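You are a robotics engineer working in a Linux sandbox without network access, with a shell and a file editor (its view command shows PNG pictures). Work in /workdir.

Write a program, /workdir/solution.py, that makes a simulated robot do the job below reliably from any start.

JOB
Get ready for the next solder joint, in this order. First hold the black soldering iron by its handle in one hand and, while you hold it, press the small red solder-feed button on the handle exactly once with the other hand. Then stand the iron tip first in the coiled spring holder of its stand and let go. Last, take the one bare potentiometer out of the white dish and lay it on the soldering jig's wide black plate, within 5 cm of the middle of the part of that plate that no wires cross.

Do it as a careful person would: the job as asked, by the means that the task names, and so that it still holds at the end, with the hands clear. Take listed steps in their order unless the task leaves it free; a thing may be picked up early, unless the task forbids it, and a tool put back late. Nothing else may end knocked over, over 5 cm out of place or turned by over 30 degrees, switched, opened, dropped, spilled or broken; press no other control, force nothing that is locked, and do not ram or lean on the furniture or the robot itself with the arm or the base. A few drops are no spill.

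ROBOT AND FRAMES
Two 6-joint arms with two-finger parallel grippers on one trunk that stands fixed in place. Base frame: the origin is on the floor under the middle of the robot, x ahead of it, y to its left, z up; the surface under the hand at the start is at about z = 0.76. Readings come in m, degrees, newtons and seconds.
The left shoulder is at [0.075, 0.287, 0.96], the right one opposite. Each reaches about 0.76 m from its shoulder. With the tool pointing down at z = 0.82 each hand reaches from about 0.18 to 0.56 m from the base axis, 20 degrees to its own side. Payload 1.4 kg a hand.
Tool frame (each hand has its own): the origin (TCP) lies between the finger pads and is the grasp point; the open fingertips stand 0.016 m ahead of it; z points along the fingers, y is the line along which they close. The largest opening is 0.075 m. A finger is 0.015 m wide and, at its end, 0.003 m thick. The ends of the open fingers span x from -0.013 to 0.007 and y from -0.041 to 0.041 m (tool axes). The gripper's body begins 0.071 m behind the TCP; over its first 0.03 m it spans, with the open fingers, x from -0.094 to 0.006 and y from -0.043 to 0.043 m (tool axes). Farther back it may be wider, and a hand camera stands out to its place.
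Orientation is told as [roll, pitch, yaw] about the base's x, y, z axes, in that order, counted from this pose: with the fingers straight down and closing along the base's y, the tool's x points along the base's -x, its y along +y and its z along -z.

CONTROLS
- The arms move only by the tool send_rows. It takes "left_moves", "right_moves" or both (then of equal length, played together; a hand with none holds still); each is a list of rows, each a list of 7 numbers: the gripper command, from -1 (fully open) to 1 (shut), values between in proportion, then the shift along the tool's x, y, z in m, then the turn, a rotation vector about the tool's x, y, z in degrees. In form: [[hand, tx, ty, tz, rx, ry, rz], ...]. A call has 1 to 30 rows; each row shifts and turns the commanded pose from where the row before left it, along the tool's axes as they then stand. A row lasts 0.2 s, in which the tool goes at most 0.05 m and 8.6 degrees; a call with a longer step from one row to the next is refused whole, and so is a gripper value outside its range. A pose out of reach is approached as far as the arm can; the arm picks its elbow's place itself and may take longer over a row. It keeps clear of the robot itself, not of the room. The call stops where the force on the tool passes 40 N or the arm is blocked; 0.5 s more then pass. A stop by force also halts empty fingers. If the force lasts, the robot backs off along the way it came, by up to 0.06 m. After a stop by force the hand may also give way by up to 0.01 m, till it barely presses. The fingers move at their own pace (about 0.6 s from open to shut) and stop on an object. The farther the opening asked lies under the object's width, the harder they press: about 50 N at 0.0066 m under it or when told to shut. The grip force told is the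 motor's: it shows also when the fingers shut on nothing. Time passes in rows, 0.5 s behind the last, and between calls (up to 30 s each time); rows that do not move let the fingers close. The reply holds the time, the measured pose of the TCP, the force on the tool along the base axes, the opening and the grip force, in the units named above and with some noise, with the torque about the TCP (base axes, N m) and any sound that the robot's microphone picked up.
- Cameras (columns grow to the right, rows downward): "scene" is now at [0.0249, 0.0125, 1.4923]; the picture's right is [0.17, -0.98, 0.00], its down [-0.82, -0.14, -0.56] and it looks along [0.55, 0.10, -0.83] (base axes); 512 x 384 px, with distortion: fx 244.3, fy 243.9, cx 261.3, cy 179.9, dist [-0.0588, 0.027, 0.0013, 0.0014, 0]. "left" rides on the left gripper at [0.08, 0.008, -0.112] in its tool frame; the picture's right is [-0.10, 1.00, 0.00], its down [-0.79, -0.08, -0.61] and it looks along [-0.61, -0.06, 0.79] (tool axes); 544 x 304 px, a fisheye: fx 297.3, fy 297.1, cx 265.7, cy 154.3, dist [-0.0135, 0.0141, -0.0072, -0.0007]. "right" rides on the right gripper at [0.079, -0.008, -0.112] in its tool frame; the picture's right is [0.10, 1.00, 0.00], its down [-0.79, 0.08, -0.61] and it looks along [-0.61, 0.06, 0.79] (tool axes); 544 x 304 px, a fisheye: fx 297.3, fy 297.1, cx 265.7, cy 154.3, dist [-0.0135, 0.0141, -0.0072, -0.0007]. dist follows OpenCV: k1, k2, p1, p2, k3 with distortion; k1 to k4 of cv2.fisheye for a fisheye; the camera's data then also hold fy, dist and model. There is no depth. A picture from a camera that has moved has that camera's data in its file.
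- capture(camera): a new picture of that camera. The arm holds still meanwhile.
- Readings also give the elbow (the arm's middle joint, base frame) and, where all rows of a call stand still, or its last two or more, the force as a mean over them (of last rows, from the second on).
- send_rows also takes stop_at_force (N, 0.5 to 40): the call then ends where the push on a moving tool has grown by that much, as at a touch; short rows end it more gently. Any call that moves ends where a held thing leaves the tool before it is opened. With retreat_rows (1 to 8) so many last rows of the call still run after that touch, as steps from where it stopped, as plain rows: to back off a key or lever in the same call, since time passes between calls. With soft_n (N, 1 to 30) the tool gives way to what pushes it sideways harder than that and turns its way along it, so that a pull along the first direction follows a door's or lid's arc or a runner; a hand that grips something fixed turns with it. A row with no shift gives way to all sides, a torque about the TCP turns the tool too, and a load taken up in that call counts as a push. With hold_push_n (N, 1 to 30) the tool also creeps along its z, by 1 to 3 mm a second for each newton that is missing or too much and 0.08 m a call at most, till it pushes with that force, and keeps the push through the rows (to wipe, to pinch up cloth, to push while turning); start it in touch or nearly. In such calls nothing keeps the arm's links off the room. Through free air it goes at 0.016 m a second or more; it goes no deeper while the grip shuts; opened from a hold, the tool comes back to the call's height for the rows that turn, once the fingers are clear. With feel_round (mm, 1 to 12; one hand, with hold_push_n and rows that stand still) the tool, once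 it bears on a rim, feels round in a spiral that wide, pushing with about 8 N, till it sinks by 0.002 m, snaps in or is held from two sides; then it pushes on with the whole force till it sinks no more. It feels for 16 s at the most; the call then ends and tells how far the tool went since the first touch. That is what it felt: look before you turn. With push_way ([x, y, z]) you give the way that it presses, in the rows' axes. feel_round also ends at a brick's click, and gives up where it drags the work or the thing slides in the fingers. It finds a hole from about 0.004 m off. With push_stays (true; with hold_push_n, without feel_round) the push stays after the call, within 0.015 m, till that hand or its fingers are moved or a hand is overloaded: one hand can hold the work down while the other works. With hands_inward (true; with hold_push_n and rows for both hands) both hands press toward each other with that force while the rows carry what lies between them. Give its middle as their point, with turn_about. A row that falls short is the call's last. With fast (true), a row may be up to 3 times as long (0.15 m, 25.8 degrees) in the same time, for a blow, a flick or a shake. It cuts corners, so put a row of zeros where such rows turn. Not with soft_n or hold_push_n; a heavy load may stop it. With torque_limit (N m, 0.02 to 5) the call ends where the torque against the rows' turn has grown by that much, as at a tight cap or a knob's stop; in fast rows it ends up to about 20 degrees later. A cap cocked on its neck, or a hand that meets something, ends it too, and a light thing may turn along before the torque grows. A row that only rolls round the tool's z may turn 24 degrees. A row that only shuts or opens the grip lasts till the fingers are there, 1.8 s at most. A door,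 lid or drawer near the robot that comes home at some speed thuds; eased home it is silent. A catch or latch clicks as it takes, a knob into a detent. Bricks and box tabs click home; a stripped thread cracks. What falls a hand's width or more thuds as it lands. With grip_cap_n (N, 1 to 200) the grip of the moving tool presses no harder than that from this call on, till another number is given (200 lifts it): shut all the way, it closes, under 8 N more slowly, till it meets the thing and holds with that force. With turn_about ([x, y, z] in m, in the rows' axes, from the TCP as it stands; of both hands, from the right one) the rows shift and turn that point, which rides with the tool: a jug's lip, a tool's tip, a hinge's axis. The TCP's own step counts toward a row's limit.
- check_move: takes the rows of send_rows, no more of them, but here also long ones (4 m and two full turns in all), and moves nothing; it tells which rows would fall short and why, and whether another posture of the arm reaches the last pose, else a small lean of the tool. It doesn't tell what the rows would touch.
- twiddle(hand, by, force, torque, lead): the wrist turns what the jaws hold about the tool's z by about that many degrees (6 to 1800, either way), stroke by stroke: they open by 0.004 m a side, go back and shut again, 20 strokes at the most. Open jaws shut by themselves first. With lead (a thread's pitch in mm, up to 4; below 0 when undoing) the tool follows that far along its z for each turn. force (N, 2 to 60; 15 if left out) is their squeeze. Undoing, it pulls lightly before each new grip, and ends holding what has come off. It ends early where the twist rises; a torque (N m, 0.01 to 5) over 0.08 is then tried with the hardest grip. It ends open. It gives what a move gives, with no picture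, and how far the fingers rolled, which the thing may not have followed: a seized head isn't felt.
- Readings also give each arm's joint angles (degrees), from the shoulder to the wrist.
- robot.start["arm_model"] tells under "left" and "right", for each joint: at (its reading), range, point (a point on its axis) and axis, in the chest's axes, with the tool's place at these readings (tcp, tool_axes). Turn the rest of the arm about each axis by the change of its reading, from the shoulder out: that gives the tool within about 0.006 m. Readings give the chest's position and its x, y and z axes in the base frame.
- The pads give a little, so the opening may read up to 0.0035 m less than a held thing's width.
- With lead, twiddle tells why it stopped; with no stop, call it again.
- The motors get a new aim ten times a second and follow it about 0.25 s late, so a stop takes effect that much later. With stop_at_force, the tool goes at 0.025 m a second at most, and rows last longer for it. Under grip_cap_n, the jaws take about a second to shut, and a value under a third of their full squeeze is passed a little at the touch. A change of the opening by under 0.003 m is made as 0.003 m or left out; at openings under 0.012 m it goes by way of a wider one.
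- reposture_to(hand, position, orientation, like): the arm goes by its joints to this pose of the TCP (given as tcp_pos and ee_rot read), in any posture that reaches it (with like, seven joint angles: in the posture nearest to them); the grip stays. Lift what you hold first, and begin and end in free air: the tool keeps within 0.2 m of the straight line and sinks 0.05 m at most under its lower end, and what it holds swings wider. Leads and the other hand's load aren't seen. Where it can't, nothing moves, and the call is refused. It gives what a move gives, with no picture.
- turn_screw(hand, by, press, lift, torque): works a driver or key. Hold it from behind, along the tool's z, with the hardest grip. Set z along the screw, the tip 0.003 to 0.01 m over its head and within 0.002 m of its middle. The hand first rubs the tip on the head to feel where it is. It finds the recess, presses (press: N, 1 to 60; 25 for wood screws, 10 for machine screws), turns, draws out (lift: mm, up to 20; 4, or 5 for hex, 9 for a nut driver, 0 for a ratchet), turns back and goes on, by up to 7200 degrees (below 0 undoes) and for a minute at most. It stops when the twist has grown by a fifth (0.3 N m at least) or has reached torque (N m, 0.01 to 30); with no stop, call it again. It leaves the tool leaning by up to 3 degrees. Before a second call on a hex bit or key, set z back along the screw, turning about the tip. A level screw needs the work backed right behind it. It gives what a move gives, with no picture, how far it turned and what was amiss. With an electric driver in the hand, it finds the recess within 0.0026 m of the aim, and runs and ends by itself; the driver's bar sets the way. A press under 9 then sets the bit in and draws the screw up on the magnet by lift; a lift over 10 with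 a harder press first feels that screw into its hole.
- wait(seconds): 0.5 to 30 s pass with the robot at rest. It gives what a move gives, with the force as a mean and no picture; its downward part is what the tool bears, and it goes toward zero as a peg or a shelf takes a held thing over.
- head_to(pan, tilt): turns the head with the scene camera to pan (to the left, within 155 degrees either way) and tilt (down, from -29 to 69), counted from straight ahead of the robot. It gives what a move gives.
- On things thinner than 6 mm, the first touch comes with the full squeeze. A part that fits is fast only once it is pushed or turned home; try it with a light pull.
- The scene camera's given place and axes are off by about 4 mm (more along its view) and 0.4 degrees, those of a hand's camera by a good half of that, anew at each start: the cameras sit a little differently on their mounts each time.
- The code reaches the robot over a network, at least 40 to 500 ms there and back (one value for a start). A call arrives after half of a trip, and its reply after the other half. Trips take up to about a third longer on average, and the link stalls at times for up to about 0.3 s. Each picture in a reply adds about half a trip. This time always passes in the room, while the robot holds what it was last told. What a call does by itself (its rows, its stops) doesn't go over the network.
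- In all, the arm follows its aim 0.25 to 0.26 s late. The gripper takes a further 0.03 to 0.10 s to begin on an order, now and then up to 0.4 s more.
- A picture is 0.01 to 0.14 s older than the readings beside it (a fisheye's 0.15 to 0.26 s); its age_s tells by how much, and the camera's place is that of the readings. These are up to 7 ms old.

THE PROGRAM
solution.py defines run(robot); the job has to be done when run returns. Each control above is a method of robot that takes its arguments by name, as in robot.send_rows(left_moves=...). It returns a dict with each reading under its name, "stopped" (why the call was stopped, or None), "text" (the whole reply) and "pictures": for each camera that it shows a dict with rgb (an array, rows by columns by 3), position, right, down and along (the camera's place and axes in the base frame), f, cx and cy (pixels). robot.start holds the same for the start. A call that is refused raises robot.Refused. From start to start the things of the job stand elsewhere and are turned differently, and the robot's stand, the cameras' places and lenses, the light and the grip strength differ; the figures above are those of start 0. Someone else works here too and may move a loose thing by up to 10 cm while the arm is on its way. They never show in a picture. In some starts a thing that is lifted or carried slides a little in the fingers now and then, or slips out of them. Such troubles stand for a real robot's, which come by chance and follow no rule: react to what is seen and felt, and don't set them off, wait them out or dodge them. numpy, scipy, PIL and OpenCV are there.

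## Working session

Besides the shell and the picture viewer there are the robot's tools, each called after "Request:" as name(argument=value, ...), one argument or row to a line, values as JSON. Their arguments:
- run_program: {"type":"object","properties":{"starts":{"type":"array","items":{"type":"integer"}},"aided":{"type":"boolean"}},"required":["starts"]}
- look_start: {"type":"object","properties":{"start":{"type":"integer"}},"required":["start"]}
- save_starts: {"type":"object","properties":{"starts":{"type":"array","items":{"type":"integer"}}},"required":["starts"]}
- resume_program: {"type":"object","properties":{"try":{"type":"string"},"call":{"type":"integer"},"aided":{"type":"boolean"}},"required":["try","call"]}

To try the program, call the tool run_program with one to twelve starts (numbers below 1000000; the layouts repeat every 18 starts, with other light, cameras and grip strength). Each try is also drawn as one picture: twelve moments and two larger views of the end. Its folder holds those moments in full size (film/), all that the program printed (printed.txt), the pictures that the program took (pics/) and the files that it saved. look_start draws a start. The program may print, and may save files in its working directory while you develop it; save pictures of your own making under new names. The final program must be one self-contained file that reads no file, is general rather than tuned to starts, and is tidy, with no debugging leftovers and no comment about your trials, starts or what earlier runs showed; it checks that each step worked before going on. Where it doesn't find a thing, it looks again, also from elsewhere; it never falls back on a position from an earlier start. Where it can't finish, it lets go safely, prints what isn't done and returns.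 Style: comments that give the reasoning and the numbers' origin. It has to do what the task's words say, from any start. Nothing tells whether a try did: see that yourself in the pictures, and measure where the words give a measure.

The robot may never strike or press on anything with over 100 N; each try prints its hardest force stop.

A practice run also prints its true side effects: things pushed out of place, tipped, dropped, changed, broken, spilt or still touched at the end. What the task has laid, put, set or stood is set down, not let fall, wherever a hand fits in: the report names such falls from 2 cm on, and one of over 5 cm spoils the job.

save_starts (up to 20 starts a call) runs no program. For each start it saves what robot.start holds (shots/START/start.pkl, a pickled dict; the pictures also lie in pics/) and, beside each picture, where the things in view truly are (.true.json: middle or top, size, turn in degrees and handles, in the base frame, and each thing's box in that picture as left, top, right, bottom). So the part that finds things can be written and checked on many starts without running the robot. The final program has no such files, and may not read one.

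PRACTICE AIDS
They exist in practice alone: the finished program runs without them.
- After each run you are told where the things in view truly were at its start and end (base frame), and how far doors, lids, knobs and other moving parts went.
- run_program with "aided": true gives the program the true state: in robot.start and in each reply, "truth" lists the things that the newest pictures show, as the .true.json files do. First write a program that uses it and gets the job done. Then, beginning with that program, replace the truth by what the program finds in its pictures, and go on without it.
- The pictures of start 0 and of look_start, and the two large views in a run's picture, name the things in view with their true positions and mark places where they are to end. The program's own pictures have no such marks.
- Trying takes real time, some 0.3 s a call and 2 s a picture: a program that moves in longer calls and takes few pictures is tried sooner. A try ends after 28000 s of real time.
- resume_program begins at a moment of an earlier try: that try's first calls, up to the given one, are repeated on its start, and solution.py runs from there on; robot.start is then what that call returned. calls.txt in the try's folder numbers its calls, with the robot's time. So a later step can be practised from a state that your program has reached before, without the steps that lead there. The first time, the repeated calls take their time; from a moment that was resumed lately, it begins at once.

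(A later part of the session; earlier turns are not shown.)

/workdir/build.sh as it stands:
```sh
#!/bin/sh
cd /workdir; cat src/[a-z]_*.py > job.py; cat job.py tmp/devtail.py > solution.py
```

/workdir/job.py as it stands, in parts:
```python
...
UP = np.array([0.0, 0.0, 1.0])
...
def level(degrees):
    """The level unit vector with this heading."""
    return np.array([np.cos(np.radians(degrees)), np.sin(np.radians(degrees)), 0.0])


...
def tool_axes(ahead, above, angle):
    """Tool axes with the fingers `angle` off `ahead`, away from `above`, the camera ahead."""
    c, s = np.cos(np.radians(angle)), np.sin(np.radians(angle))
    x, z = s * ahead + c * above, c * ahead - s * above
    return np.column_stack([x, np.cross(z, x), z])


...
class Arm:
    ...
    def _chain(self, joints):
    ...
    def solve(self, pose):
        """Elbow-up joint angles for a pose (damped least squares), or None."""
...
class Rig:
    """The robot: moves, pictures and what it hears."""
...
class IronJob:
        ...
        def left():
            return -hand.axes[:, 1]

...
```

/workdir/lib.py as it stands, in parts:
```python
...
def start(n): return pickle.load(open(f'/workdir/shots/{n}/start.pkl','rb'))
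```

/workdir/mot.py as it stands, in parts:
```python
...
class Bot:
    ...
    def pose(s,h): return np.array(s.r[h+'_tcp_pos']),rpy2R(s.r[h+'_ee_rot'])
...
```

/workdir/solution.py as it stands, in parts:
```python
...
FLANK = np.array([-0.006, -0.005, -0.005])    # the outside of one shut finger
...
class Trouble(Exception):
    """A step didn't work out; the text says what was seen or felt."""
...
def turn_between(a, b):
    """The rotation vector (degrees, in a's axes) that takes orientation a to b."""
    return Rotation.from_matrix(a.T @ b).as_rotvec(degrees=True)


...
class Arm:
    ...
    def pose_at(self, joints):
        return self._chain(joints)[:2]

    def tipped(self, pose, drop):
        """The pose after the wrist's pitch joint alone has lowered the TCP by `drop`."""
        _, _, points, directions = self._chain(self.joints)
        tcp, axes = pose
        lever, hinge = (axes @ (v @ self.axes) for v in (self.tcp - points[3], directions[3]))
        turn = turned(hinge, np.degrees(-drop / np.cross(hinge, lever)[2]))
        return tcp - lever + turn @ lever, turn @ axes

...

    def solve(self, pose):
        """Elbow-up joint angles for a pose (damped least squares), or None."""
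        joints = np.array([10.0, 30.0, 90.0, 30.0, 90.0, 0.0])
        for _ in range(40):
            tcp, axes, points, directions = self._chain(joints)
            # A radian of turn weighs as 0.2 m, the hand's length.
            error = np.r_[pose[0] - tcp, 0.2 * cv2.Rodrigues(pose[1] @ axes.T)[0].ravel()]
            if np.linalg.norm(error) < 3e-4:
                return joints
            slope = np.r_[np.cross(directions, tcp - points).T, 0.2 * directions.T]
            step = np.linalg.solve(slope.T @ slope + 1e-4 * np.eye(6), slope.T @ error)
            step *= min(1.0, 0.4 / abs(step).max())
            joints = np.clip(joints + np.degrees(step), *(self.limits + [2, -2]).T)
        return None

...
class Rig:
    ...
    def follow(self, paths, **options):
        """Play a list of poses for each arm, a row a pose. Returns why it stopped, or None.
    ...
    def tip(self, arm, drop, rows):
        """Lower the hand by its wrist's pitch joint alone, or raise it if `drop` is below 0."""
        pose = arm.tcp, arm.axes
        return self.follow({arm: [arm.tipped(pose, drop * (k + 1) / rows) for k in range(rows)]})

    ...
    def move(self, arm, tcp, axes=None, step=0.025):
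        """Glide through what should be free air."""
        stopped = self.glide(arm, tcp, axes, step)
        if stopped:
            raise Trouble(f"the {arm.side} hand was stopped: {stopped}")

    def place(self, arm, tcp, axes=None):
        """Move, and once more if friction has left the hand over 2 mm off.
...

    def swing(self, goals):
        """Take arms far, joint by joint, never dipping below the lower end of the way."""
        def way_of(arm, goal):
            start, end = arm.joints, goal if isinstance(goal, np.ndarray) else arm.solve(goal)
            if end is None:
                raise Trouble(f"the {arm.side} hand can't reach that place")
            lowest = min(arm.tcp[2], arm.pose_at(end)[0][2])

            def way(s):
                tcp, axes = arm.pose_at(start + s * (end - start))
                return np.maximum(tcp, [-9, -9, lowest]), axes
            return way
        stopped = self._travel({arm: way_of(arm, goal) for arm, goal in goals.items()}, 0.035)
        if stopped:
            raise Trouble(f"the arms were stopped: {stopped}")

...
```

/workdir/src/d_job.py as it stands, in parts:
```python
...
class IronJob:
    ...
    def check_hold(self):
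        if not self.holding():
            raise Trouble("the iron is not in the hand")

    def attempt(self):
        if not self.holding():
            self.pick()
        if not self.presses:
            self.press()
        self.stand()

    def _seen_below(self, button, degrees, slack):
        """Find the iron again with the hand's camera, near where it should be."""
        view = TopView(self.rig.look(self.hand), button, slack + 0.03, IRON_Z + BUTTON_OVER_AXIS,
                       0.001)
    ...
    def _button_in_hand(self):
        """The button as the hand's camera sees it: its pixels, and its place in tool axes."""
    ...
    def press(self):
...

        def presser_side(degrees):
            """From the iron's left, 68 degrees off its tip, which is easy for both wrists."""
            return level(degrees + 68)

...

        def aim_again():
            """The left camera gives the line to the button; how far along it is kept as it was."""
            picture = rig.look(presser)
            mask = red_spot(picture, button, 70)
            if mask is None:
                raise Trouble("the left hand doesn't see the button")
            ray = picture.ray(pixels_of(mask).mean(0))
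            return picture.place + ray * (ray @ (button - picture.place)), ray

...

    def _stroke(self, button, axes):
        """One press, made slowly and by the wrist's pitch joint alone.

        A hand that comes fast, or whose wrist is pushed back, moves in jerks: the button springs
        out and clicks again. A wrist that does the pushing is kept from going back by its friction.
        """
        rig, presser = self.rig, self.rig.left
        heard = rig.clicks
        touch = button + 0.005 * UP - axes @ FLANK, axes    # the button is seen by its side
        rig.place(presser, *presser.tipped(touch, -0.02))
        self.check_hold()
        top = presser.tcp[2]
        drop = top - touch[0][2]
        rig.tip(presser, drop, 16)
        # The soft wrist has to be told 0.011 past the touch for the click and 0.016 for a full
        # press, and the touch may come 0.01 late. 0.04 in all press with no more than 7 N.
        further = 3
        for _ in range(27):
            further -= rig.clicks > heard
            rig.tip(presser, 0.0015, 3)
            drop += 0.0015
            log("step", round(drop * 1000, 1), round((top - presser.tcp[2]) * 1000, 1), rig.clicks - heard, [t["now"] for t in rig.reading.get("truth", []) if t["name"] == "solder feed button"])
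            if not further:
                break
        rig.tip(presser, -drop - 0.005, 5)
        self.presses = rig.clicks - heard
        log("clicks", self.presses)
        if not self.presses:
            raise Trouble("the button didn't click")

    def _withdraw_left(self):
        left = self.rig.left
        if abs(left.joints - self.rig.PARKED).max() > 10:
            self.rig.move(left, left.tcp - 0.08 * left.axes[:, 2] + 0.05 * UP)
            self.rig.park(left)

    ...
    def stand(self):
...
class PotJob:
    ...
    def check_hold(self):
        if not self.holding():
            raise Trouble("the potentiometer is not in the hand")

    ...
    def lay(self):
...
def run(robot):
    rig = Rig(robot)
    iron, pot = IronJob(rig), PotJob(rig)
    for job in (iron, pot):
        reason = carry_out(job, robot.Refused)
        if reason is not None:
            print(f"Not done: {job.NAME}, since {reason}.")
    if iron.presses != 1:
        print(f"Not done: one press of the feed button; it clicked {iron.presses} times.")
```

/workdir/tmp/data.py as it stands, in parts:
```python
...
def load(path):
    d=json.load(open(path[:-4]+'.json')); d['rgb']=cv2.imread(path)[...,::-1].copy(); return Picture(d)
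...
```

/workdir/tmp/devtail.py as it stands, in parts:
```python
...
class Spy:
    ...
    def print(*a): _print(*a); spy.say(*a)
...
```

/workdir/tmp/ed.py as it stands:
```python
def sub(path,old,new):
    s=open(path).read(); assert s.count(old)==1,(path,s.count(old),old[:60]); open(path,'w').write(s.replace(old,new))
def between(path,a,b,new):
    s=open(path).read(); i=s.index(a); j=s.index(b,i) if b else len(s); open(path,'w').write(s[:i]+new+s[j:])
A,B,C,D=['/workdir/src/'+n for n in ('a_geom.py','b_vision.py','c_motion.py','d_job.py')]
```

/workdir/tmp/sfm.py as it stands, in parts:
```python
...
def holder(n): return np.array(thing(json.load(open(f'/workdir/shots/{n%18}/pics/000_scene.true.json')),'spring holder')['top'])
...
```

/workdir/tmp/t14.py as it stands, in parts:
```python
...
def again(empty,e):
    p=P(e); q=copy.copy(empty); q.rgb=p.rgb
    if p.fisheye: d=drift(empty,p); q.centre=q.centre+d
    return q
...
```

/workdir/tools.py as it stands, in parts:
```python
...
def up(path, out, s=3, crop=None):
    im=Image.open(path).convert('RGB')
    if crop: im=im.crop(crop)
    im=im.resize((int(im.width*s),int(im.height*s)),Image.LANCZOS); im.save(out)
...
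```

View /workdir/tmp/a.png

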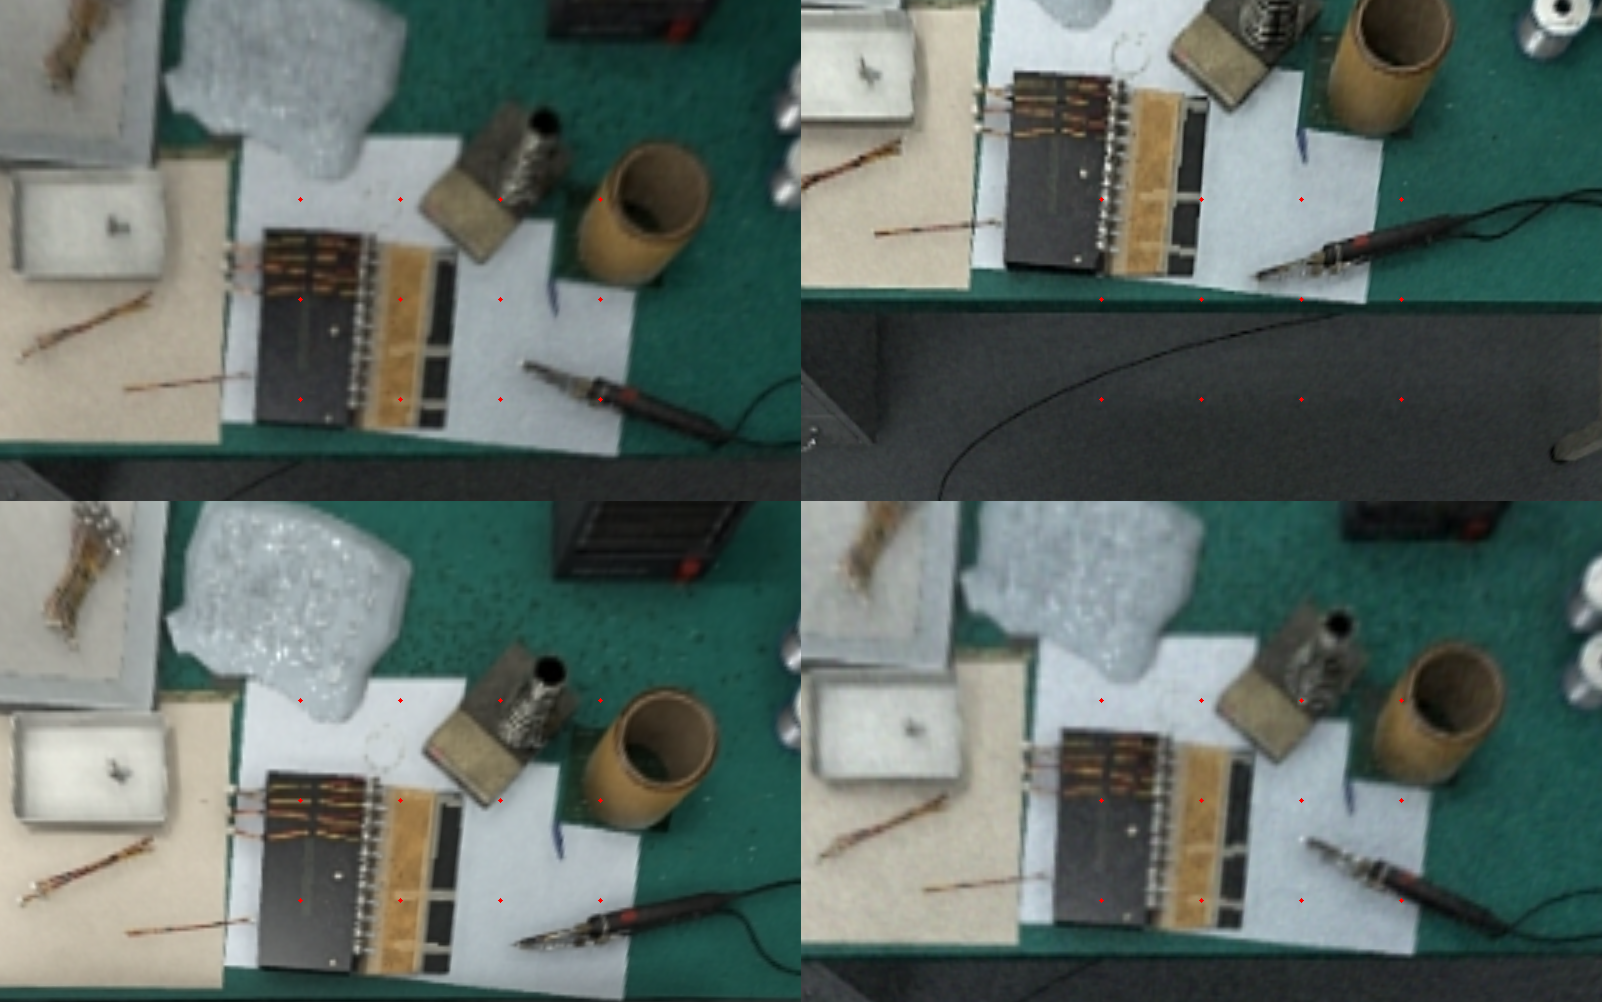

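```bash
cd /workdir && cat > tmp/q.py <<'E'
import sys; sys.path.insert(0,'/workdir/tmp')
from data import *
class R: pass
r=R(); r.start=pickle.load(open('/workdir/shots/0/start.pkl','rb')); rig=Rig(r)
print(rig.left.limits.T)
def pa(d):
    side=level(d+68); return tool_axes(-side*np.cos(np.radians(17))-UP*np.sin(np.radians(17)),np.cross(side,UP),0)
for x in (0.35,0.40,0.45):
  for y in (-0.34,-0.28,-0.22,-0.16):
    for d in (60,70,80):
        tcp=np.array([x,y,0.91]); q=rig.left.solve((tcp+0.045*level(d),pa(d))); qr=rig.right.solve((tcp,tool_axes(level(d),UP,80)))
        if q is None: print(x,y,d,None); continue
        t,_,p,dr=rig.left._chain(q); lev=np.cross(dr,t-p)[:,2]
        t2,_,p2,dr2=rig.right._chain(qr); lev2=np.cross(dr2,t2+0.045*level(d)-p2)[:,2]
        print(x,y,d,q.round(0),lev.round(2),'wrist',p[4].round(2),'|',qr.round(0),lev2.round(2))
E
python tmp/q.py
```

```text
[[-148.  -88.    2.  -88.    2. -118.]
 [ 173.  118.  175.   88.  178.  118.]]
0.35 -0.34 60 [ 70.  57.  75. -25. 107. -84.] [-0.   -0.65 -0.43 -0.21  0.03 -0.04] wrist [ 0.24 -0.21  1.  ] | [-22.   3. 120.  55.  80.  98.] [-0.   -0.27 -0.26 -0.02 -0.12  0.  ]
0.35 -0.34 70 [ 73.  60.  69. -19. 120. -80.] [-0.   -0.64 -0.41 -0.18  0.04 -0.04] wrist [ 0.22 -0.24  1.  ] | [-22.   6. 117.  58.  80.  88.] [ 0.   -0.26 -0.23  0.   -0.12  0.  ]
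0.35 -0.34 80 [ 76.  65.  58. -10. 131. -74.] [-0.   -0.63 -0.39 -0.15  0.06 -0.04] wrist [ 0.2  -0.26  1.  ] | [-22.   9. 113.  60.  80.  78.] [ 0.   -0.25 -0.21  0.03 -0.11  0.  ]
0.35 -0.28 60 [ 68.  47.  96. -36. 105. -85.] [-0.   -0.6  -0.41 -0.21  0.03 -0.04] wrist [ 0.24 -0.15  1.  ] | [-10.  -1. 124.  53.  81. 111.] [ 0.   -0.28 -0.28 -0.05 -0.11  0.  ]
0.35 -0.28 70 [ 71.  49.  92. -31. 118. -81.] [-0.   -0.59 -0.39 -0.19  0.04 -0.04] wrist [ 0.22 -0.18  1.  ] | [-10.   2. 121.  55.  80. 100.] [ 0.   -0.27 -0.26 -0.02 -0.12  0.  ]
0.35 -0.28 80 [ 74.  52.  85. -24. 130. -75.] [-0.   -0.58 -0.37 -0.16  0.05 -0.04] wrist [ 0.2 -0.2  1. ] | [-10.   5. 118.  57.  80.  90.] [ 0.   -0.26 -0.24  0.   -0.12  0.  ]Traceback (most recent call last):
  File "/workdir/tmp/q.py", line 14, in <module>
    t2,_,p2,dr2=rig.right._chain(qr); lev2=np.cross(dr2,t2+0.045*level(d)-p2)[:,2]
                ~~~~~~~~~~~~~~~~^^^^
  File "/workdir/job.py", line 520, in _chain
    for point, direction, angle in zip(self.points, self.directions, joints - self.zero):
                                                                     ~~~~~~~^~~~~~~~~~~
TypeError: unsupported operand type(s) for -: 'NoneType' and 'float'
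```

```bash
cd /workdir && sed -i 's/if q is None: print(x,y,d,None); continue/if q is None or qr is None: print(x,y,d,None); continue/; s/for d in (60,70,80)/for d in (70,80,90)/' tmp/q.py && python tmp/q.py; wc -l job.py
```

```text
[[-148.  -88.    2.  -88.    2. -118.]
 [ 173.  118.  175.   88.  178.  118.]]
0.35 -0.34 70 [ 73.  60.  69. -19. 120. -80.] [-0.   -0.64 -0.41 -0.18  0.04 -0.04] wrist [ 0.22 -0.24  1.  ] | [-22.   6. 117.  58.  80.  88.] [ 0.   -0.26 -0.23  0.   -0.12  0.  ]
0.35 -0.34 80 [ 76.  65.  58. -10. 131. -74.] [-0.   -0.63 -0.39 -0.15  0.06 -0.04] wrist [ 0.2  -0.26  1.  ] | [-22.   9. 113.  60.  80.  78.] [ 0.   -0.25 -0.21  0.03 -0.11  0.  ]
0.35 -0.34 90 [ 78.  75.  37.   7. 142. -67.] [-0.   -0.62 -0.37 -0.12  0.07 -0.04] wrist [ 0.19 -0.29  0.99] | [-21.  12. 110.  62.  81.  69.] [ 0.   -0.25 -0.19  0.05 -0.11  0.  ]
0.35 -0.28 70 [ 71.  49.  92. -31. 118. -81.] [-0.   -0.59 -0.39 -0.19  0.04 -0.04] wrist [ 0.22 -0.18  1.  ] | [-10.   2. 121.  55.  80. 100.] [ 0.   -0.27 -0.26 -0.02 -0.12  0.  ]
0.35 -0.28 80 [ 74.  52.  85. -24. 130. -75.] [-0.   -0.58 -0.37 -0.16  0.05 -0.04] wrist [ 0.2 -0.2  1. ] | [-10.   5. 118.  57.  80.  90.] [ 0.   -0.26 -0.24  0.   -0.12  0.  ]
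0.35 -0.28 90 [ 76.  57.  74. -13. 141. -68.] [-0.   -0.57 -0.35 -0.12  0.07 -0.04] wrist [ 0.19 -0.23  0.99] | [-10.   8. 114.  59.  80.  80.] [ 0.   -0.25 -0.22  0.02 -0.12  0.  ]
0.35 -0.22 70 [ 69.  40. 110. -41. 115. -82.] [-0.   -0.54 -0.37 -0.19  0.04 -0.04] wrist [ 0.22 -0.12  1.  ] | [  3.   1. 123.  53.  81. 113.] [ 0.   -0.29 -0.29 -0.05 -0.11 -0.  ]
0.35 -0.22 80 [ 72.  42. 104. -35. 128. -76.] [-0.   -0.52 -0.35 -0.16  0.05 -0.04] wrist [ 0.2  -0.14  1.  ] | [  2.   4. 119.  55.  80. 102.] [ 0.   -0.28 -0.26 -0.03 -0.11 -0.  ]
0.35 -0.22 90 [ 75.  45.  96. -25. 139. -69.] [-0.   -0.52 -0.33 -0.13  0.07 -0.04] wrist [ 0.19 -0.17  0.99] | [  2.   7. 116.  57.  80.  92.] [ 0.   -0.27 -0.24 -0.   -0.12 -0.  ]
0.35 -0.16 70 None
0.35 -0.16 80 [ 69.  33. 121. -43. 125. -77.] [-0.   -0.47 -0.33 -0.17  0.05 -0.04] wrist [ 0.2  -0.08  1.  ] | [ 14.   5. 118.  53.  81. 114.] [ 0.   -0.31 -0.29 -0.05 -0.11 -0.  ]
0.35 -0.16 90 [ 72.  36. 114. -35. 137. -71.] [-0.   -0.46 -0.31 -0.13  0.07 -0.04] wrist [ 0.19 -0.11  0.99] | [ 13.   8. 115.  55.  80. 103.] [ 0.   -0.3  -0.27 -0.03 -0.11 -0.  ]
0.4 -0.34 70 [ 68.  65.  60. -16. 115. -82.] [-0.   -0.67 -0.43 -0.19  0.04 -0.04] wrist [ 0.27 -0.24  1.  ] | [-19.  16. 105.  59.  80.  91.] [ 0.   -0.32 -0.24 -0.   -0.12  0.  ]
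0.4 -0.34 80 [ 71.  70.  49.  -7. 127. -77.] [-0.   -0.66 -0.41 -0.16  0.05 -0.04] wrist [ 0.25 -0.26  1.  ] | [-19.  19. 101.  62.  80.  81.] [ 0.   -0.31 -0.22  0.02 -0.12  0.  ]
0.4 -0.34 90 None
0.4 -0.28 70 [ 66.  52.  85. -29. 113. -83.] [-0.   -0.62 -0.41 -0.2   0.03 -0.04] wrist [ 0.27 -0.18  1.  ] | [ -9.  12. 109.  56.  80. 102.] [ 0.   -0.32 -0.27 -0.03 -0.11 -0.  ]
0.4 -0.28 80 [ 69.  55.  79. -23. 125. -78.] [-0.   -0.61 -0.39 -0.17  0.05 -0.04] wrist [ 0.25 -0.2   1.  ] | [ -9.  15. 106.  59.  80.  91.] [ 0.   -0.31 -0.24 -0.   -0.12  0.  ]
0.4 -0.28 90 [ 71.  60.  68. -13. 136. -71.] [-0.   -0.6  -0.37 -0.14  0.06 -0.04] wrist [ 0.24 -0.23  0.99] | [ -9.  18. 101.  62.  80.  81.] [ 0.   -0.31 -0.22  0.02 -0.12 -0.  ]
0.4 -0.22 70 [ 63.  43. 104. -39. 110. -84.] [-0.   -0.57 -0.39 -0.2   0.03 -0.04] wrist [ 0.27 -0.11  1.  ] | [  2.  11. 111.  54.  81. 113.] [ 0.   -0.34 -0.29 -0.05 -0.11 -0.  ]
0.4 -0.22 80 [ 66.  45.  99. -34. 122. -79.] [-0.   -0.56 -0.37 -0.18  0.04 -0.04] wrist [ 0.26 -0.14  1.  ] | [  2.  14. 107.  57.  80. 102.] [ 0.   -0.33 -0.27 -0.03 -0.11 -0.  ]
0.4 -0.22 90 [ 69.  48.  91. -25. 134. -73.] [-0.   -0.55 -0.35 -0.14  0.06 -0.04] wrist [ 0.24 -0.17  0.99] | [  1.  17. 103.  59.  80.  91.] [ 0.   -0.32 -0.24 -0.   -0.12 -0.  ]
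0.4 -0.16 70 None
0.4 -0.16 80 [ 63.  37. 116. -43. 119. -80.] [-0.   -0.51 -0.35 -0.18  0.04 -0.04] wrist [ 0.26 -0.08  1.  ] | [ 12.  15. 106.  55.  81. 112.] [ 0.   -0.36 -0.29 -0.05 -0.11 -0.  ]
0.4 -0.16 90 [ 66.  39. 110. -36. 132. -74.] [-0.   -0.5  -0.33 -0.15  0.06 -0.04] wrist [ 0.24 -0.11  1.  ] | [ 11.  18. 102.  58.  80. 101.] [ 0.   -0.35 -0.27 -0.03 -0.11 -0.  ]
0.45 -0.34 70 [ 64.  71.  47. -10. 111. -83.] [-0.   -0.7  -0.45 -0.2   0.03 -0.04] wrist [ 0.32 -0.24  1.  ] | [-16.  26.  91.  62.  80.  94.] [ 0.   -0.37 -0.25 -0.01 -0.12 -0.  ]
0.45 -0.34 80 [ 66.  78.  32.  -0. 123. -79.] [-0.   -0.68 -0.43 -0.18  0.04 -0.04] wrist [ 0.3  -0.26  1.  ] | [-16.  29.  86.  66.  80.  84.] [ 0.   -0.36 -0.23  0.01 -0.12 -0.  ]
0.45 -0.34 90 None
0.45 -0.28 70 [ 61.  57.  77. -25. 108. -84.] [-0.   -0.65 -0.43 -0.21  0.03 -0.04] wrist [ 0.32 -0.17  1.  ] | [ -7.  23.  96.  59.  80. 103.] [ 0.   -0.37 -0.27 -0.03 -0.11 -0.  ]
0.45 -0.28 80 [ 64.  60.  70. -20. 120. -80.] [-0.   -0.64 -0.41 -0.18  0.04 -0.04] wrist [ 0.31 -0.2   1.  ] | [-8. 26. 91. 63. 80. 92.] [ 0.   -0.37 -0.25 -0.01 -0.12 -0.  ]
0.45 -0.28 90 [ 66.  65.  59. -11. 132. -74.] [-0.   -0.63 -0.39 -0.15  0.06 -0.04] wrist [ 0.29 -0.23  1.  ] | [-8. 29. 86. 66. 80. 82.] [ 0.   -0.36 -0.23  0.02 -0.12 -0.  ]
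0.45 -0.22 70 [ 57.  47.  96. -35. 105. -85.] [-0.   -0.6  -0.41 -0.21  0.03 -0.04] wrist [ 0.32 -0.11  1.  ] | [  2.  22.  97.  57.  81. 112.] [ 0.   -0.39 -0.29 -0.05 -0.11 -0.  ]
0.45 -0.22 80 [ 61.  49.  92. -31. 117. -81.] [-0.   -0.59 -0.39 -0.19  0.04 -0.04] wrist [ 0.31 -0.14  1.  ] | [  1.  25.  93.  60.  80. 102.] [ 0.   -0.38 -0.27 -0.03 -0.11 -0.  ]
0.45 -0.22 90 [ 64.  52.  84. -24. 129. -75.] [-0.   -0.58 -0.37 -0.16  0.05 -0.04] wrist [ 0.29 -0.17  1.  ] | [ 1. 28. 88. 64. 80. 91.] [ 0.   -0.37 -0.25 -0.   -0.12 -0.  ]
0.45 -0.16 70 None
0.45 -0.16 80 [ 57.  40. 108. -40. 114. -82.] [-0.   -0.55 -0.37 -0.2   0.03 -0.04] wrist [ 0.31 -0.08  1.  ] | [ 10.  26.  92.  59.  81. 111.] [ 0.   -0.4  -0.29 -0.05 -0.11 -0.  ]
0.45 -0.16 90 [ 60.  43. 103. -34. 126. -77.] [-0.   -0.53 -0.35 -0.17  0.05 -0.04] wrist [ 0.29 -0.11  1.  ] | [ 10.  29.  87.  63.  80. 100.] [ 0.   -0.4  -0.27 -0.02 -0.12 -0.  ]
1381 job.py
```

```bash
cd /workdir && wc -l src/* && mkdir -p tmp/old/src_037 && cp src/*.py tmp/old/src_037/ && cat > tmp/e1.py <<'E'
import sys; sys.path.insert(0,'/workdir/tmp')
from ed import *
between(C,'    def tipped(self, pose, drop):','    def solve(self, pose):','''    def lifts(self):
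        """How far a degree of each joint lifts the TCP."""
        tcp, _, points, directions = self._chain(self.joints)
        return np.radians(np.cross(directions, tcp - points)[:, 2])

    def bent(self, pose, turns):
        """What becomes of a pose near the present one when the joints turn by so many degrees."""
        (here, now), (there, then) = self.pose_at(self.joints), self.pose_at(self.joints + turns)
        return pose[0] + pose[1] @ now.T @ (there - here), pose[1] @ now.T @ then

    def tipped(self, pose, drop):
        """The pose after the wrist's pitch joint alone has lowered the TCP by `drop`."""
        return self.bent(pose, [0, 0, 0, -drop / self.lifts()[3], 0, 0])

''')
sub(C,'''    def swing(self, goals):''','''    def brace(self, arm, pose, way):
        """Come to a pose with both shoulder and elbow lifting the hand (way 1) or lowering it (-1).

        A joint's friction holds some newtons against the way that it last came, and none the
        other way. The run-up of 1.2 degrees is three times the jerks in which these joints move.
        """
        self.place(arm, *arm.bent(pose, -way * np.sign(arm.lifts()) * [0, 1.2, 1.2, 0, 0, 0]))
        self.move(arm, *pose, 0.004)
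        self.place(arm, *pose)

    def swing(self, goals):''')
between(D,'''        def presser_side(degrees):''','''        def aim_again():''','''        # The iron stays low and near the clear place where it lay, in case it slips. But it is held
        # where both arms are well folded, since a stretched one sways, and far enough out for the
        # left wrist to pass the trunk. These headings are easy for both wrists.
        tcp = np.clip(self.lay[0], [0.35, -0.25, 0.91], [0.48, -0.21, 0.91])
        ahead, side = 80, level(148)
        # A holder that gave way under the press would let the button out again. So its joints
        # come from below; its wrist nods the tip down and up.
        rig.move(holder, tcp - 0.012 * UP, self.axes(ahead))
        rig.brace(holder, (tcp, self.axes(ahead)), 1)
        rig.follow({holder: [holder.bent((holder.tcp, holder.axes), [0, 0, 0, 0, nod, 0])
                             for nod in (3, 3, 1, -0.7)]})
        self.check_hold()

        whole, in_hand = self._button_in_hand()
        button = holder.tcp + holder.axes @ in_hand
        # The shut fingers lie across the iron, one flank down, the camera toward the tip. A
        # fingertip's edge would dig into the button and catch on it; the flat flank doesn't.
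        # It slopes by 11 degrees, so it is nearly level when the fingers dip by 17.
        axes = tool_axes(-side * np.cos(np.radians(17)) - UP * np.sin(np.radians(17)),
                         np.cross(side, UP), 0)
        log("in hand", in_hand, "button", button)

''')
between(D,'''    def _stroke(self, button, axes):''','''    def _withdraw_left(self):''','''    def _stroke(self, button, axes):
        """One press, made slowly and by the wrist's pitch joint alone, with the others braced.

        The button clicks at 0.0012 of its travel, and again if it has been out by 0.0007. A hand
        that comes fast bounces so far, and a joint that is pushed back jerks farther.
        """
        rig, presser = self.rig, self.rig.left
        heard = rig.clicks
        touch = button + 0.005 * UP - axes @ FLANK, axes    # the button is seen by its side
        rig.brace(presser, presser.tipped(touch, -0.016), -1)
        self.check_hold()
        top = presser.tcp[2]
        drop = top - touch[0][2]
        log("braced", (presser.tcp - presser.tipped(touch, -0.016)[0]) * 1000, presser.joints, self.hand.joints)
        log0 = presser.joints, self.hand.joints
        rig.tip(presser, drop, 14)
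        # The soft wrist has to be told 0.011 past the touch for the click and 0.016 for a full
        # press, and the touch may come 0.01 late. 0.04 in all press with no more than 7 N.
        further = 3
        for _ in range(27):
            further -= rig.clicks > heard
            rig.tip(presser, 0.0015, 3)
            drop += 0.0015
            log("step", round(drop * 1000, 1), round((top - presser.tcp[2]) * 1000, 1), rig.clicks - heard, (presser.joints - log0[0]).round(1), (self.hand.joints - log0[1]).round(1))
            if not further:
                break
        rig.tip(presser, -drop - 0.005, 5)
        log("clicks", rig.clicks - heard)
        if rig.clicks == heard:
            raise Trouble("the button didn't click")

''')
sub(D,'''        if not self.presses:
            self.press()
        self.stand()''','''        if not self.presses:
            heard = self.rig.clicks
            try:
                self.press()
            finally:    # a click counts even where trouble follows it
                self.presses = self.rig.clicks - heard
        self.stand()''')
sub(D,'''    if iron.presses != 1:
        print(f"Not done: one press of the feed button; it clicked {iron.presses} times.")''','''    if (iron.presses, rig.clicks) != (1, 1):
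        print(f"Not done: one press of the feed button. Of {rig.clicks} clicks heard, "
              f"{iron.presses} came under the left hand.")''')
E
python tmp/e1.py && ./build.sh && cat > tmp/q.py <<'E'
import sys; sys.path.insert(0,'/workdir/tmp')
from data import *
class R: pass
r=R(); r.start=pickle.load(open('/workdir/shots/0/start.pkl','rb')); rig=Rig(r)
a=rig.left; p=(a.tcp,a.axes)
print(a.lifts()); t=a.tipped(p,0.01); print(t[0]-p[0],turn_between(p[1],t[1]))
t=a.bent(p,np.sign(a.lifts())*[0,1.2,1.2,0,0,0]); print(t[0]-p[0],turn_between(p[1],t[1]))
E
python tmp/q.py; sed -n '/def press/,/def aim_again/p' src/d_job.py; python -m pyflakes solution.py | head
```

```text
  146 src/a_geom.py
  327 src/b_vision.py
  271 src/c_motion.py
  637 src/d_job.py
 1381 total
[-0.    -0.005 -0.004  0.001 -0.    -0.   ]
[ 0.057 -0.048  0.002] [ 11.359 -13.538  -0.091]
[ 0.002 -0.002  0.01 ] [ 1.543 -1.839 -0.012]
    def press(self):
        rig, holder, presser = self.rig, self.hand, self.rig.left

        # The iron stays low and near the clear place where it lay, in case it slips. But it is held
        # where both arms are well folded, since a stretched one sways, and far enough out for the
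        # left wrist to pass the trunk. These headings are easy for both wrists.
        tcp = np.clip(self.lay[0], [0.35, -0.25, 0.91], [0.48, -0.21, 0.91])
        ahead, side = 80, level(148)
        # A holder that gave way under the press would let the button out again. So its joints
        # come from below; its wrist nods the tip down and up.
        rig.move(holder, tcp - 0.012 * UP, self.axes(ahead))
        rig.brace(holder, (tcp, self.axes(ahead)), 1)
        rig.follow({holder: [holder.bent((holder.tcp, holder.axes), [0, 0, 0, 0, nod, 0])
                             for nod in (3, 3, 1, -0.7)]})
        self.check_hold()

        whole, in_hand = self._button_in_hand()
        button = holder.tcp + holder.axes @ in_hand
        # The shut fingers lie across the iron, one flank down, the camera toward the tip. A
        # fingertip's edge would dig into the button and catch on it; the flat flank doesn't.
        # It slopes by 11 degrees, so it is nearly level when the fingers dip by 17.
        axes = tool_axes(-side * np.cos(np.radians(17)) - UP * np.sin(np.radians(17)),
                         np.cross(side, UP), 0)
        log("in hand", in_hand, "button", button)
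        def aim_again():
python3.13: No module named pyflakes
```

Request:
run_program(
  starts=[66,67,68,69,70,71,72,73,74,75,76,77],
  aided=false,
)

```text
start 66: the program ran to its end; ended at 255 s after 170 calls; force stops 1, the hardest at 40 N; side effects: lead was pushed out of place; wired pot was pushed out of place; wired pot was pushed out of place; wired pot was pushed out of place; lead was pushed out of place; picture: runs/038_start66/film.png
truly, at the start (base frame, m): soldering iron middle [0.267, -0.197, 0.771], turned 87.0 degrees; solder feed button middle [0.271, -0.197, 0.782], slid to -0.0 (shut 0.0, open 0.002); spring holder top [0.514, -0.116, 0.777], turned -90.0 degrees; jig-held potentiometer middle [0.47, 0.286, 0.773], turned -90.0 degrees; black jig plate top [0.33, 0.095, 0.779], turned -95.0 degrees; jig-held potentiometer middle [0.311, 0.046, 0.772], turned -95.0 degrees; jig-held potentiometer middle [0.326, 0.045, 0.772], turned -95.0 degrees; jig-held potentiometer middle [0.295, 0.048, 0.772], turned -95.0 degrees; jig-held potentiometer middle [0.342, 0.044, 0.772], turned -95.0 degrees; jig-held potentiometer middle [0.357, 0.042, 0.772], turned -95.0 degrees; soldering jig middle [0.369, 0.046, 0.77], turned -95.0 degrees; potentiometer shaft middle [0.31, 0.034, 0.77], turned to 150.0 degrees (shut 0.0, open 300.0); lead wire middle [0.405, 0.072, 0.78], turned to -0.7 degrees (shut 0.0, open 100.0); potentiometer shaft middle [0.325, 0.033, 0.77], turned to 150.0 degrees (shut 0.0, open 300.0); potentiometer shaft middle [0.294, 0.036, 0.77], turned to 150.0 degrees (shut 0.0, open 300.0); potentiometer shaft middle [0.341, 0.031, 0.77], turned to 150.0 degrees (shut 0.0, open 300.0)
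truly, at the end (base frame, m): soldering iron middle [0.529, -0.114, 0.887], turned -179.0 degrees; solder feed button middle [0.518, -0.111, 0.889], slid to -0.0 (shut 0.0, open 0.002); spring holder top [0.514, -0.116, 0.777], turned -90.0 degrees; jig-held potentiometer middle [0.339, 0.102, 0.787], turned -93.0 degrees; black jig plate top [0.333, 0.097, 0.779], turned -96.0 degrees; lead plug middle [0.291, 0.622, 0.766], turned to -0.0 degrees (shut 0.0, open 100.0); lead plug middle [0.291, 0.64, 0.766], turned to -0.0 degrees (shut 0.0, open 100.0); cream card sheet middle [0.404, 0.362, 0.76], its own corners [[0.264, 0.552, 0.76], [0.26, 0.182, 0.76], [0.543, 0.172, 0.761], [0.547, 0.542, 0.76]], 100% lying open; lead dish middle [0.355, 0.64, 0.773], turned -90.0 degrees; lead plug middle [0.291, 0.672, 0.766], turned to -0.0 degrees (shut 0.0, open 100.0); red wire end middle [0.314, 0.26, 0.762], turned to -0.0 degrees (shut 0.0, open 40.0); yellow wire end middle [0.317, 0.26, 0.762], turned to 0.0 degrees (shut 0.0, open 40.0); wire lead middle [0.388, 0.278, 0.765], turned -71.0 degrees; wire lead middle [0.316, 0.255, 0.762], turned 95.0 degrees; wire lead middle [0.39, 0.275, 0.762], turned -73.0 degrees; iron cable middle [0.474, -0.293, 0.848]
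truly, parts that move: solder feed button slides from 0 (shut) to 2 (open) mm: -0 at the start, -0 to 1.8 on the way, -0 at the end; potentiometer shaft turns from 0 (shut) to 300 (open) degrees: 150 at the start, 150 to 150 on the way, 150 at the end; lead wire turns from 0 (shut) to 100 (open) degrees: -0.7 at the start, -0.7 to 0 on the way, 0 at the end; potentiometer shaft turns from 0 (shut) to 300 (open) degrees: 150 at the start, 150 to 150 on the way, 150 at the end; potentiometer shaft turns from 0 (shut) to 300 (open) degrees: 150 at the start, 150 to 150 on the way, 150 at the end; potentiometer shaft turns from 0 (shut) to 300 (open) degrees: 150 at the start, 150 to 150 on the way, 150 at the end; lead plug turns from 0 (shut) to 100 (open) degrees: 0 at the start, 0 to 0 on the way, 0 at the end; lead plug turns from 0 (shut) to 100 (open) degrees: -0 at the start, -0 to -0 on the way, -0 at the end

start 67: the program ran to its end; ended at 254 s after 250 calls; force stops 0; side effects: none; picture: runs/038_start67/film.png
truly, at the start (base frame, m): soldering iron middle [0.228, -0.249, 0.771], turned 96.0 degrees; solder feed button middle [0.232, -0.248, 0.782], slid to -0.0 (shut 0.0, open 0.002); spring holder top [0.464, -0.166, 0.777], turned -90.0 degrees; jig-held potentiometer middle [0.42, 0.236, 0.773], turned -90.0 degrees; black jig plate top [0.28, 0.045, 0.779], turned -95.0 degrees; jig-held potentiometer middle [0.261, -0.004, 0.772], turned -95.0 degrees; jig-held potentiometer middle [0.245, -0.002, 0.772], turned -95.0 degrees; jig-held potentiometer middle [0.276, -0.005, 0.772], turned -95.0 degrees; jig-held potentiometer middle [0.292, -0.006, 0.772], turned -95.0 degrees; potentiometer shaft middle [0.26,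 -0.016, 0.77], turned to 150.0 degrees (shut 0.0, open 300.0); potentiometer shaft middle [0.244, -0.014, 0.77], turned to 150.0 degrees (shut 0.0, open 300.0); potentiometer shaft middle [0.275, -0.017, 0.77], turned to 150.0 degrees (shut 0.0, open 300.0); soldering jig middle [0.319, -0.004, 0.77], turned -95.0 degrees; jig-held potentiometer middle [0.308, -0.008, 0.772], turned -95.0 degrees; lead wire middle [0.352, 0.079, 0.78], turned to -0.0 degrees (shut 0.0, open 100.0); potentiometer shaft middle [0.291, -0.019, 0.77], turned to 150.0 degrees (shut 0.0, open 300.0)
truly, at the end (base frame, m): soldering iron middle [0.478, -0.174, 0.887], turned 145.0 degrees; solder feed button middle [0.47, -0.164, 0.889], slid to -0.0 (shut 0.0, open 0.002); spring holder top [0.464, -0.166, 0.777], turned -90.0 degrees; jig-held potentiometer middle [0.277, 0.047, 0.787], turned -88.0 degrees; black jig plate top [0.28, 0.045, 0.779], turned -94.0 degrees; lead dish middle [0.305, 0.59, 0.773], turned -90.0 degrees; iron cable middle [0.434, -0.347, 0.847]; solder feed tube middle [0.426, -0.386, 0.805]; packing tape roll middle [0.394, -0.29, 0.797], turned -76.0 degrees; heat dial middle [0.47, -0.516, 0.795], turned to 162.0 degrees (shut 0.0, open 270.0); kitchen scale tare button middle [0.249, 0.72, 0.779], slid to -0.0 (shut 0.0, open 0.002); cream card sheet middle [0.354, 0.312, 0.76], its own corners [[0.214, 0.502, 0.76], [0.21, 0.132, 0.76], [0.493, 0.122, 0.761], [0.497, 0.492, 0.76]], 100% lying open; spare solder spool middle [0.47, -0.445, 0.775], turned -90.0 degrees; feed dial middle [0.47, -0.565, 0.795], turned to 90.0 degrees (shut 0.0, open 270.0); station power switch middle [0.477, -0.616, 0.835], turned to -13.0 degrees (shut -13.0, open 13.0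); feeder spool middle [0.565, -0.56, 0.903], turned to 0.0 degrees (shut 0.0, open 360.0)
truly, parts that move: solder feed button slides from 0 (shut) to 2 (open) mm: -0 at the start, -0 to 2 on the way, -0 at the end; potentiometer shaft turns from 0 (shut) to 300 (open) degrees: 150 at the start, 150 to 150 on the way, 150 at the end; potentiometer shaft turns from 0 (shut) to 300 (open) degrees: 150 at the start, 150 to 150 on the way, 150 at the end; potentiometer shaft turns from 0 (shut) to 300 (open) degrees: 150 at the start, 150 to 150 on the way, 150 at the end; lead wire turns from 0 (shut) to 100 (open) degrees: -0 at the start, -0.1 to -0 on the way, 0 at the end; potentiometer shaft turns from 0 (shut) to 300 (open) degrees: 150 at the start, 150 to 150 on the way, 150 at the end; lead wire turns from 0 (shut) to 100 (open) degrees: 0 at the start, 0 to 0 on the way, 0 at the end; lead wire turns from 0 (shut) to 100 (open) degrees: -0 at the start, -0 to -0 on the way, -0 at the end
While pressing the iron's button and standing it in its coil: the iron isn't seen over the coil.

start 68: the program ran to its end; ended at 225 s after 215 calls; force stops 0; side effects: none; picture: runs/038_start68/film.png
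truly, at the start (base frame, m): soldering iron middle [0.4, -0.199, 0.771], turned 109.0 degrees; solder feed button middle [0.403, -0.197, 0.782], slid to -0.0 (shut 0.0, open 0.002); spring holder top [0.614, -0.116, 0.777], turned -90.0 degrees; jig-held potentiometer middle [0.57, 0.286, 0.773], turned -90.0 degrees; black jig plate top [0.43, 0.095, 0.779], turned -95.0 degrees; jig-held potentiometer middle [0.395, 0.048, 0.772], turned -95.0 degrees; jig-held potentiometer middle [0.411, 0.046, 0.772], turned -95.0 degrees; jig-held potentiometer middle [0.426, 0.045, 0.772], turned -95.0 degrees; jig-held potentiometer middle [0.442, 0.044, 0.772], turned -95.0 degrees; short paper sheet middle [0.437, -0.158, 0.76], its own corners [[0.361, -0.076, 0.76], [0.347, -0.216, 0.76], [0.511, -0.234, 0.76], [0.529, -0.106, 0.76]], 100% lying open; jig-held potentiometer middle [0.457, 0.042, 0.772], turned -95.0 degrees; soldering jig middle [0.469, 0.046, 0.77], turned -95.0 degrees; jig-held potentiometer middle [0.473, 0.041, 0.772], turned -95.0 degrees; lower paper sheet middle [0.478, -0.045, 0.76], its own corners [[0.376, 0.062, 0.76], [0.355, -0.128, 0.761], [0.58, -0.154, 0.76], [0.6, 0.039, 0.76]], 100% lying open; jig-held potentiometer middle [0.489, 0.04, 0.772], turned -95.0 degrees; pen cap middle [0.507, -0.152, 0.763], turned 95.0 degrees
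truly, at the end (base frame, m): soldering iron middle [0.628, -0.111, 0.887], turned -167.0 degrees; solder feed button middle [0.616, -0.111, 0.889], slid to -0.0 (shut 0.0, open 0.002); spring holder top [0.614, -0.116, 0.777], turned -90.0 degrees; jig-held potentiometer middle [0.442, 0.092, 0.787], turned -92.0 degrees; black jig plate top [0.431, 0.094, 0.779], turned -95.0 degrees; lead dish middle [0.455, 0.64, 0.773], turned -90.0 degrees; red wire end middle [0.415, 0.26, 0.762], turned to -0.0 degrees (shut 0.0, open 40.0); yellow wire end middle [0.417, 0.26, 0.762], turned to 0.0 degrees (shut 0.0, open 40.0); cream card sheet middle [0.504, 0.362, 0.76], its own corners [[0.364, 0.552, 0.76], [0.36, 0.182, 0.76], [0.643, 0.172, 0.761], [0.647, 0.542, 0.76]], 100% lying open; wire lead middle [0.416, 0.255, 0.762], turned 95.0 degrees; wire lead middle [0.481, 0.273, 0.763], turned -73.0 degrees; wire lead middle [0.49, 0.275, 0.763], turned -73.0 degrees; lead wire middle [0.42, 0.22, 0.762], turned to 0.0 degrees (shut 0.0, open 100.0); yellow wire end middle [0.482, 0.268, 0.763], turned to -1.0 degrees (shut 0.0, open 40.0); red wire end middle [0.484, 0.269, 0.764], turned to -0.3 degrees (shut 0.0, open 40.0); wire lead middle [0.499, 0.271, 0.762], turned -65.0 degrees
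truly, parts that move: solder feed button slides from 0 (shut) to 2 (open) mm: -0 at the start, -0 to 1.7 on the way, -0 at the end; lead plug turns from 0 (shut) to 100 (open) degrees: -0 at the start, -0 to -0 on the way, -0 at the end; lead plug turns from 0 (shut) to 100 (open) degrees: -0 at the start, -0 to -0 on the way, -0 at the end; lead plug turns from 0 (shut) to 100 (open) degrees: 0 at the start, 0 to 0 on the way, 0 at the end; lead wire turns from 0 (shut) to 100 (open) degrees: -0 at the start, -0 to -0 on the way, -0 at the end; lead plug turns from 0 (shut) to 100 (open) degrees: -0 at the start, -0 to -0 on the way, -0 at the end; lead plug turns from 0 (shut) to 100 (open) degrees: -0 at the start, -0 to -0 on the way, -0 at the end; lead wire turns from 0 (shut) to 100 (open) degrees: -0 at the start, -0 to -0 on the way, -0 at the end
While pressing the iron's button and standing it in its coil: the right hand was stopped: stopped in row 4 (right hand): the held thing left the tool; the commanded pose is now the measured one.

start 69: the program ran to its end; ended at 286 s after 210 calls; force stops 0; side effects: none; picture: runs/038_start69/film.png
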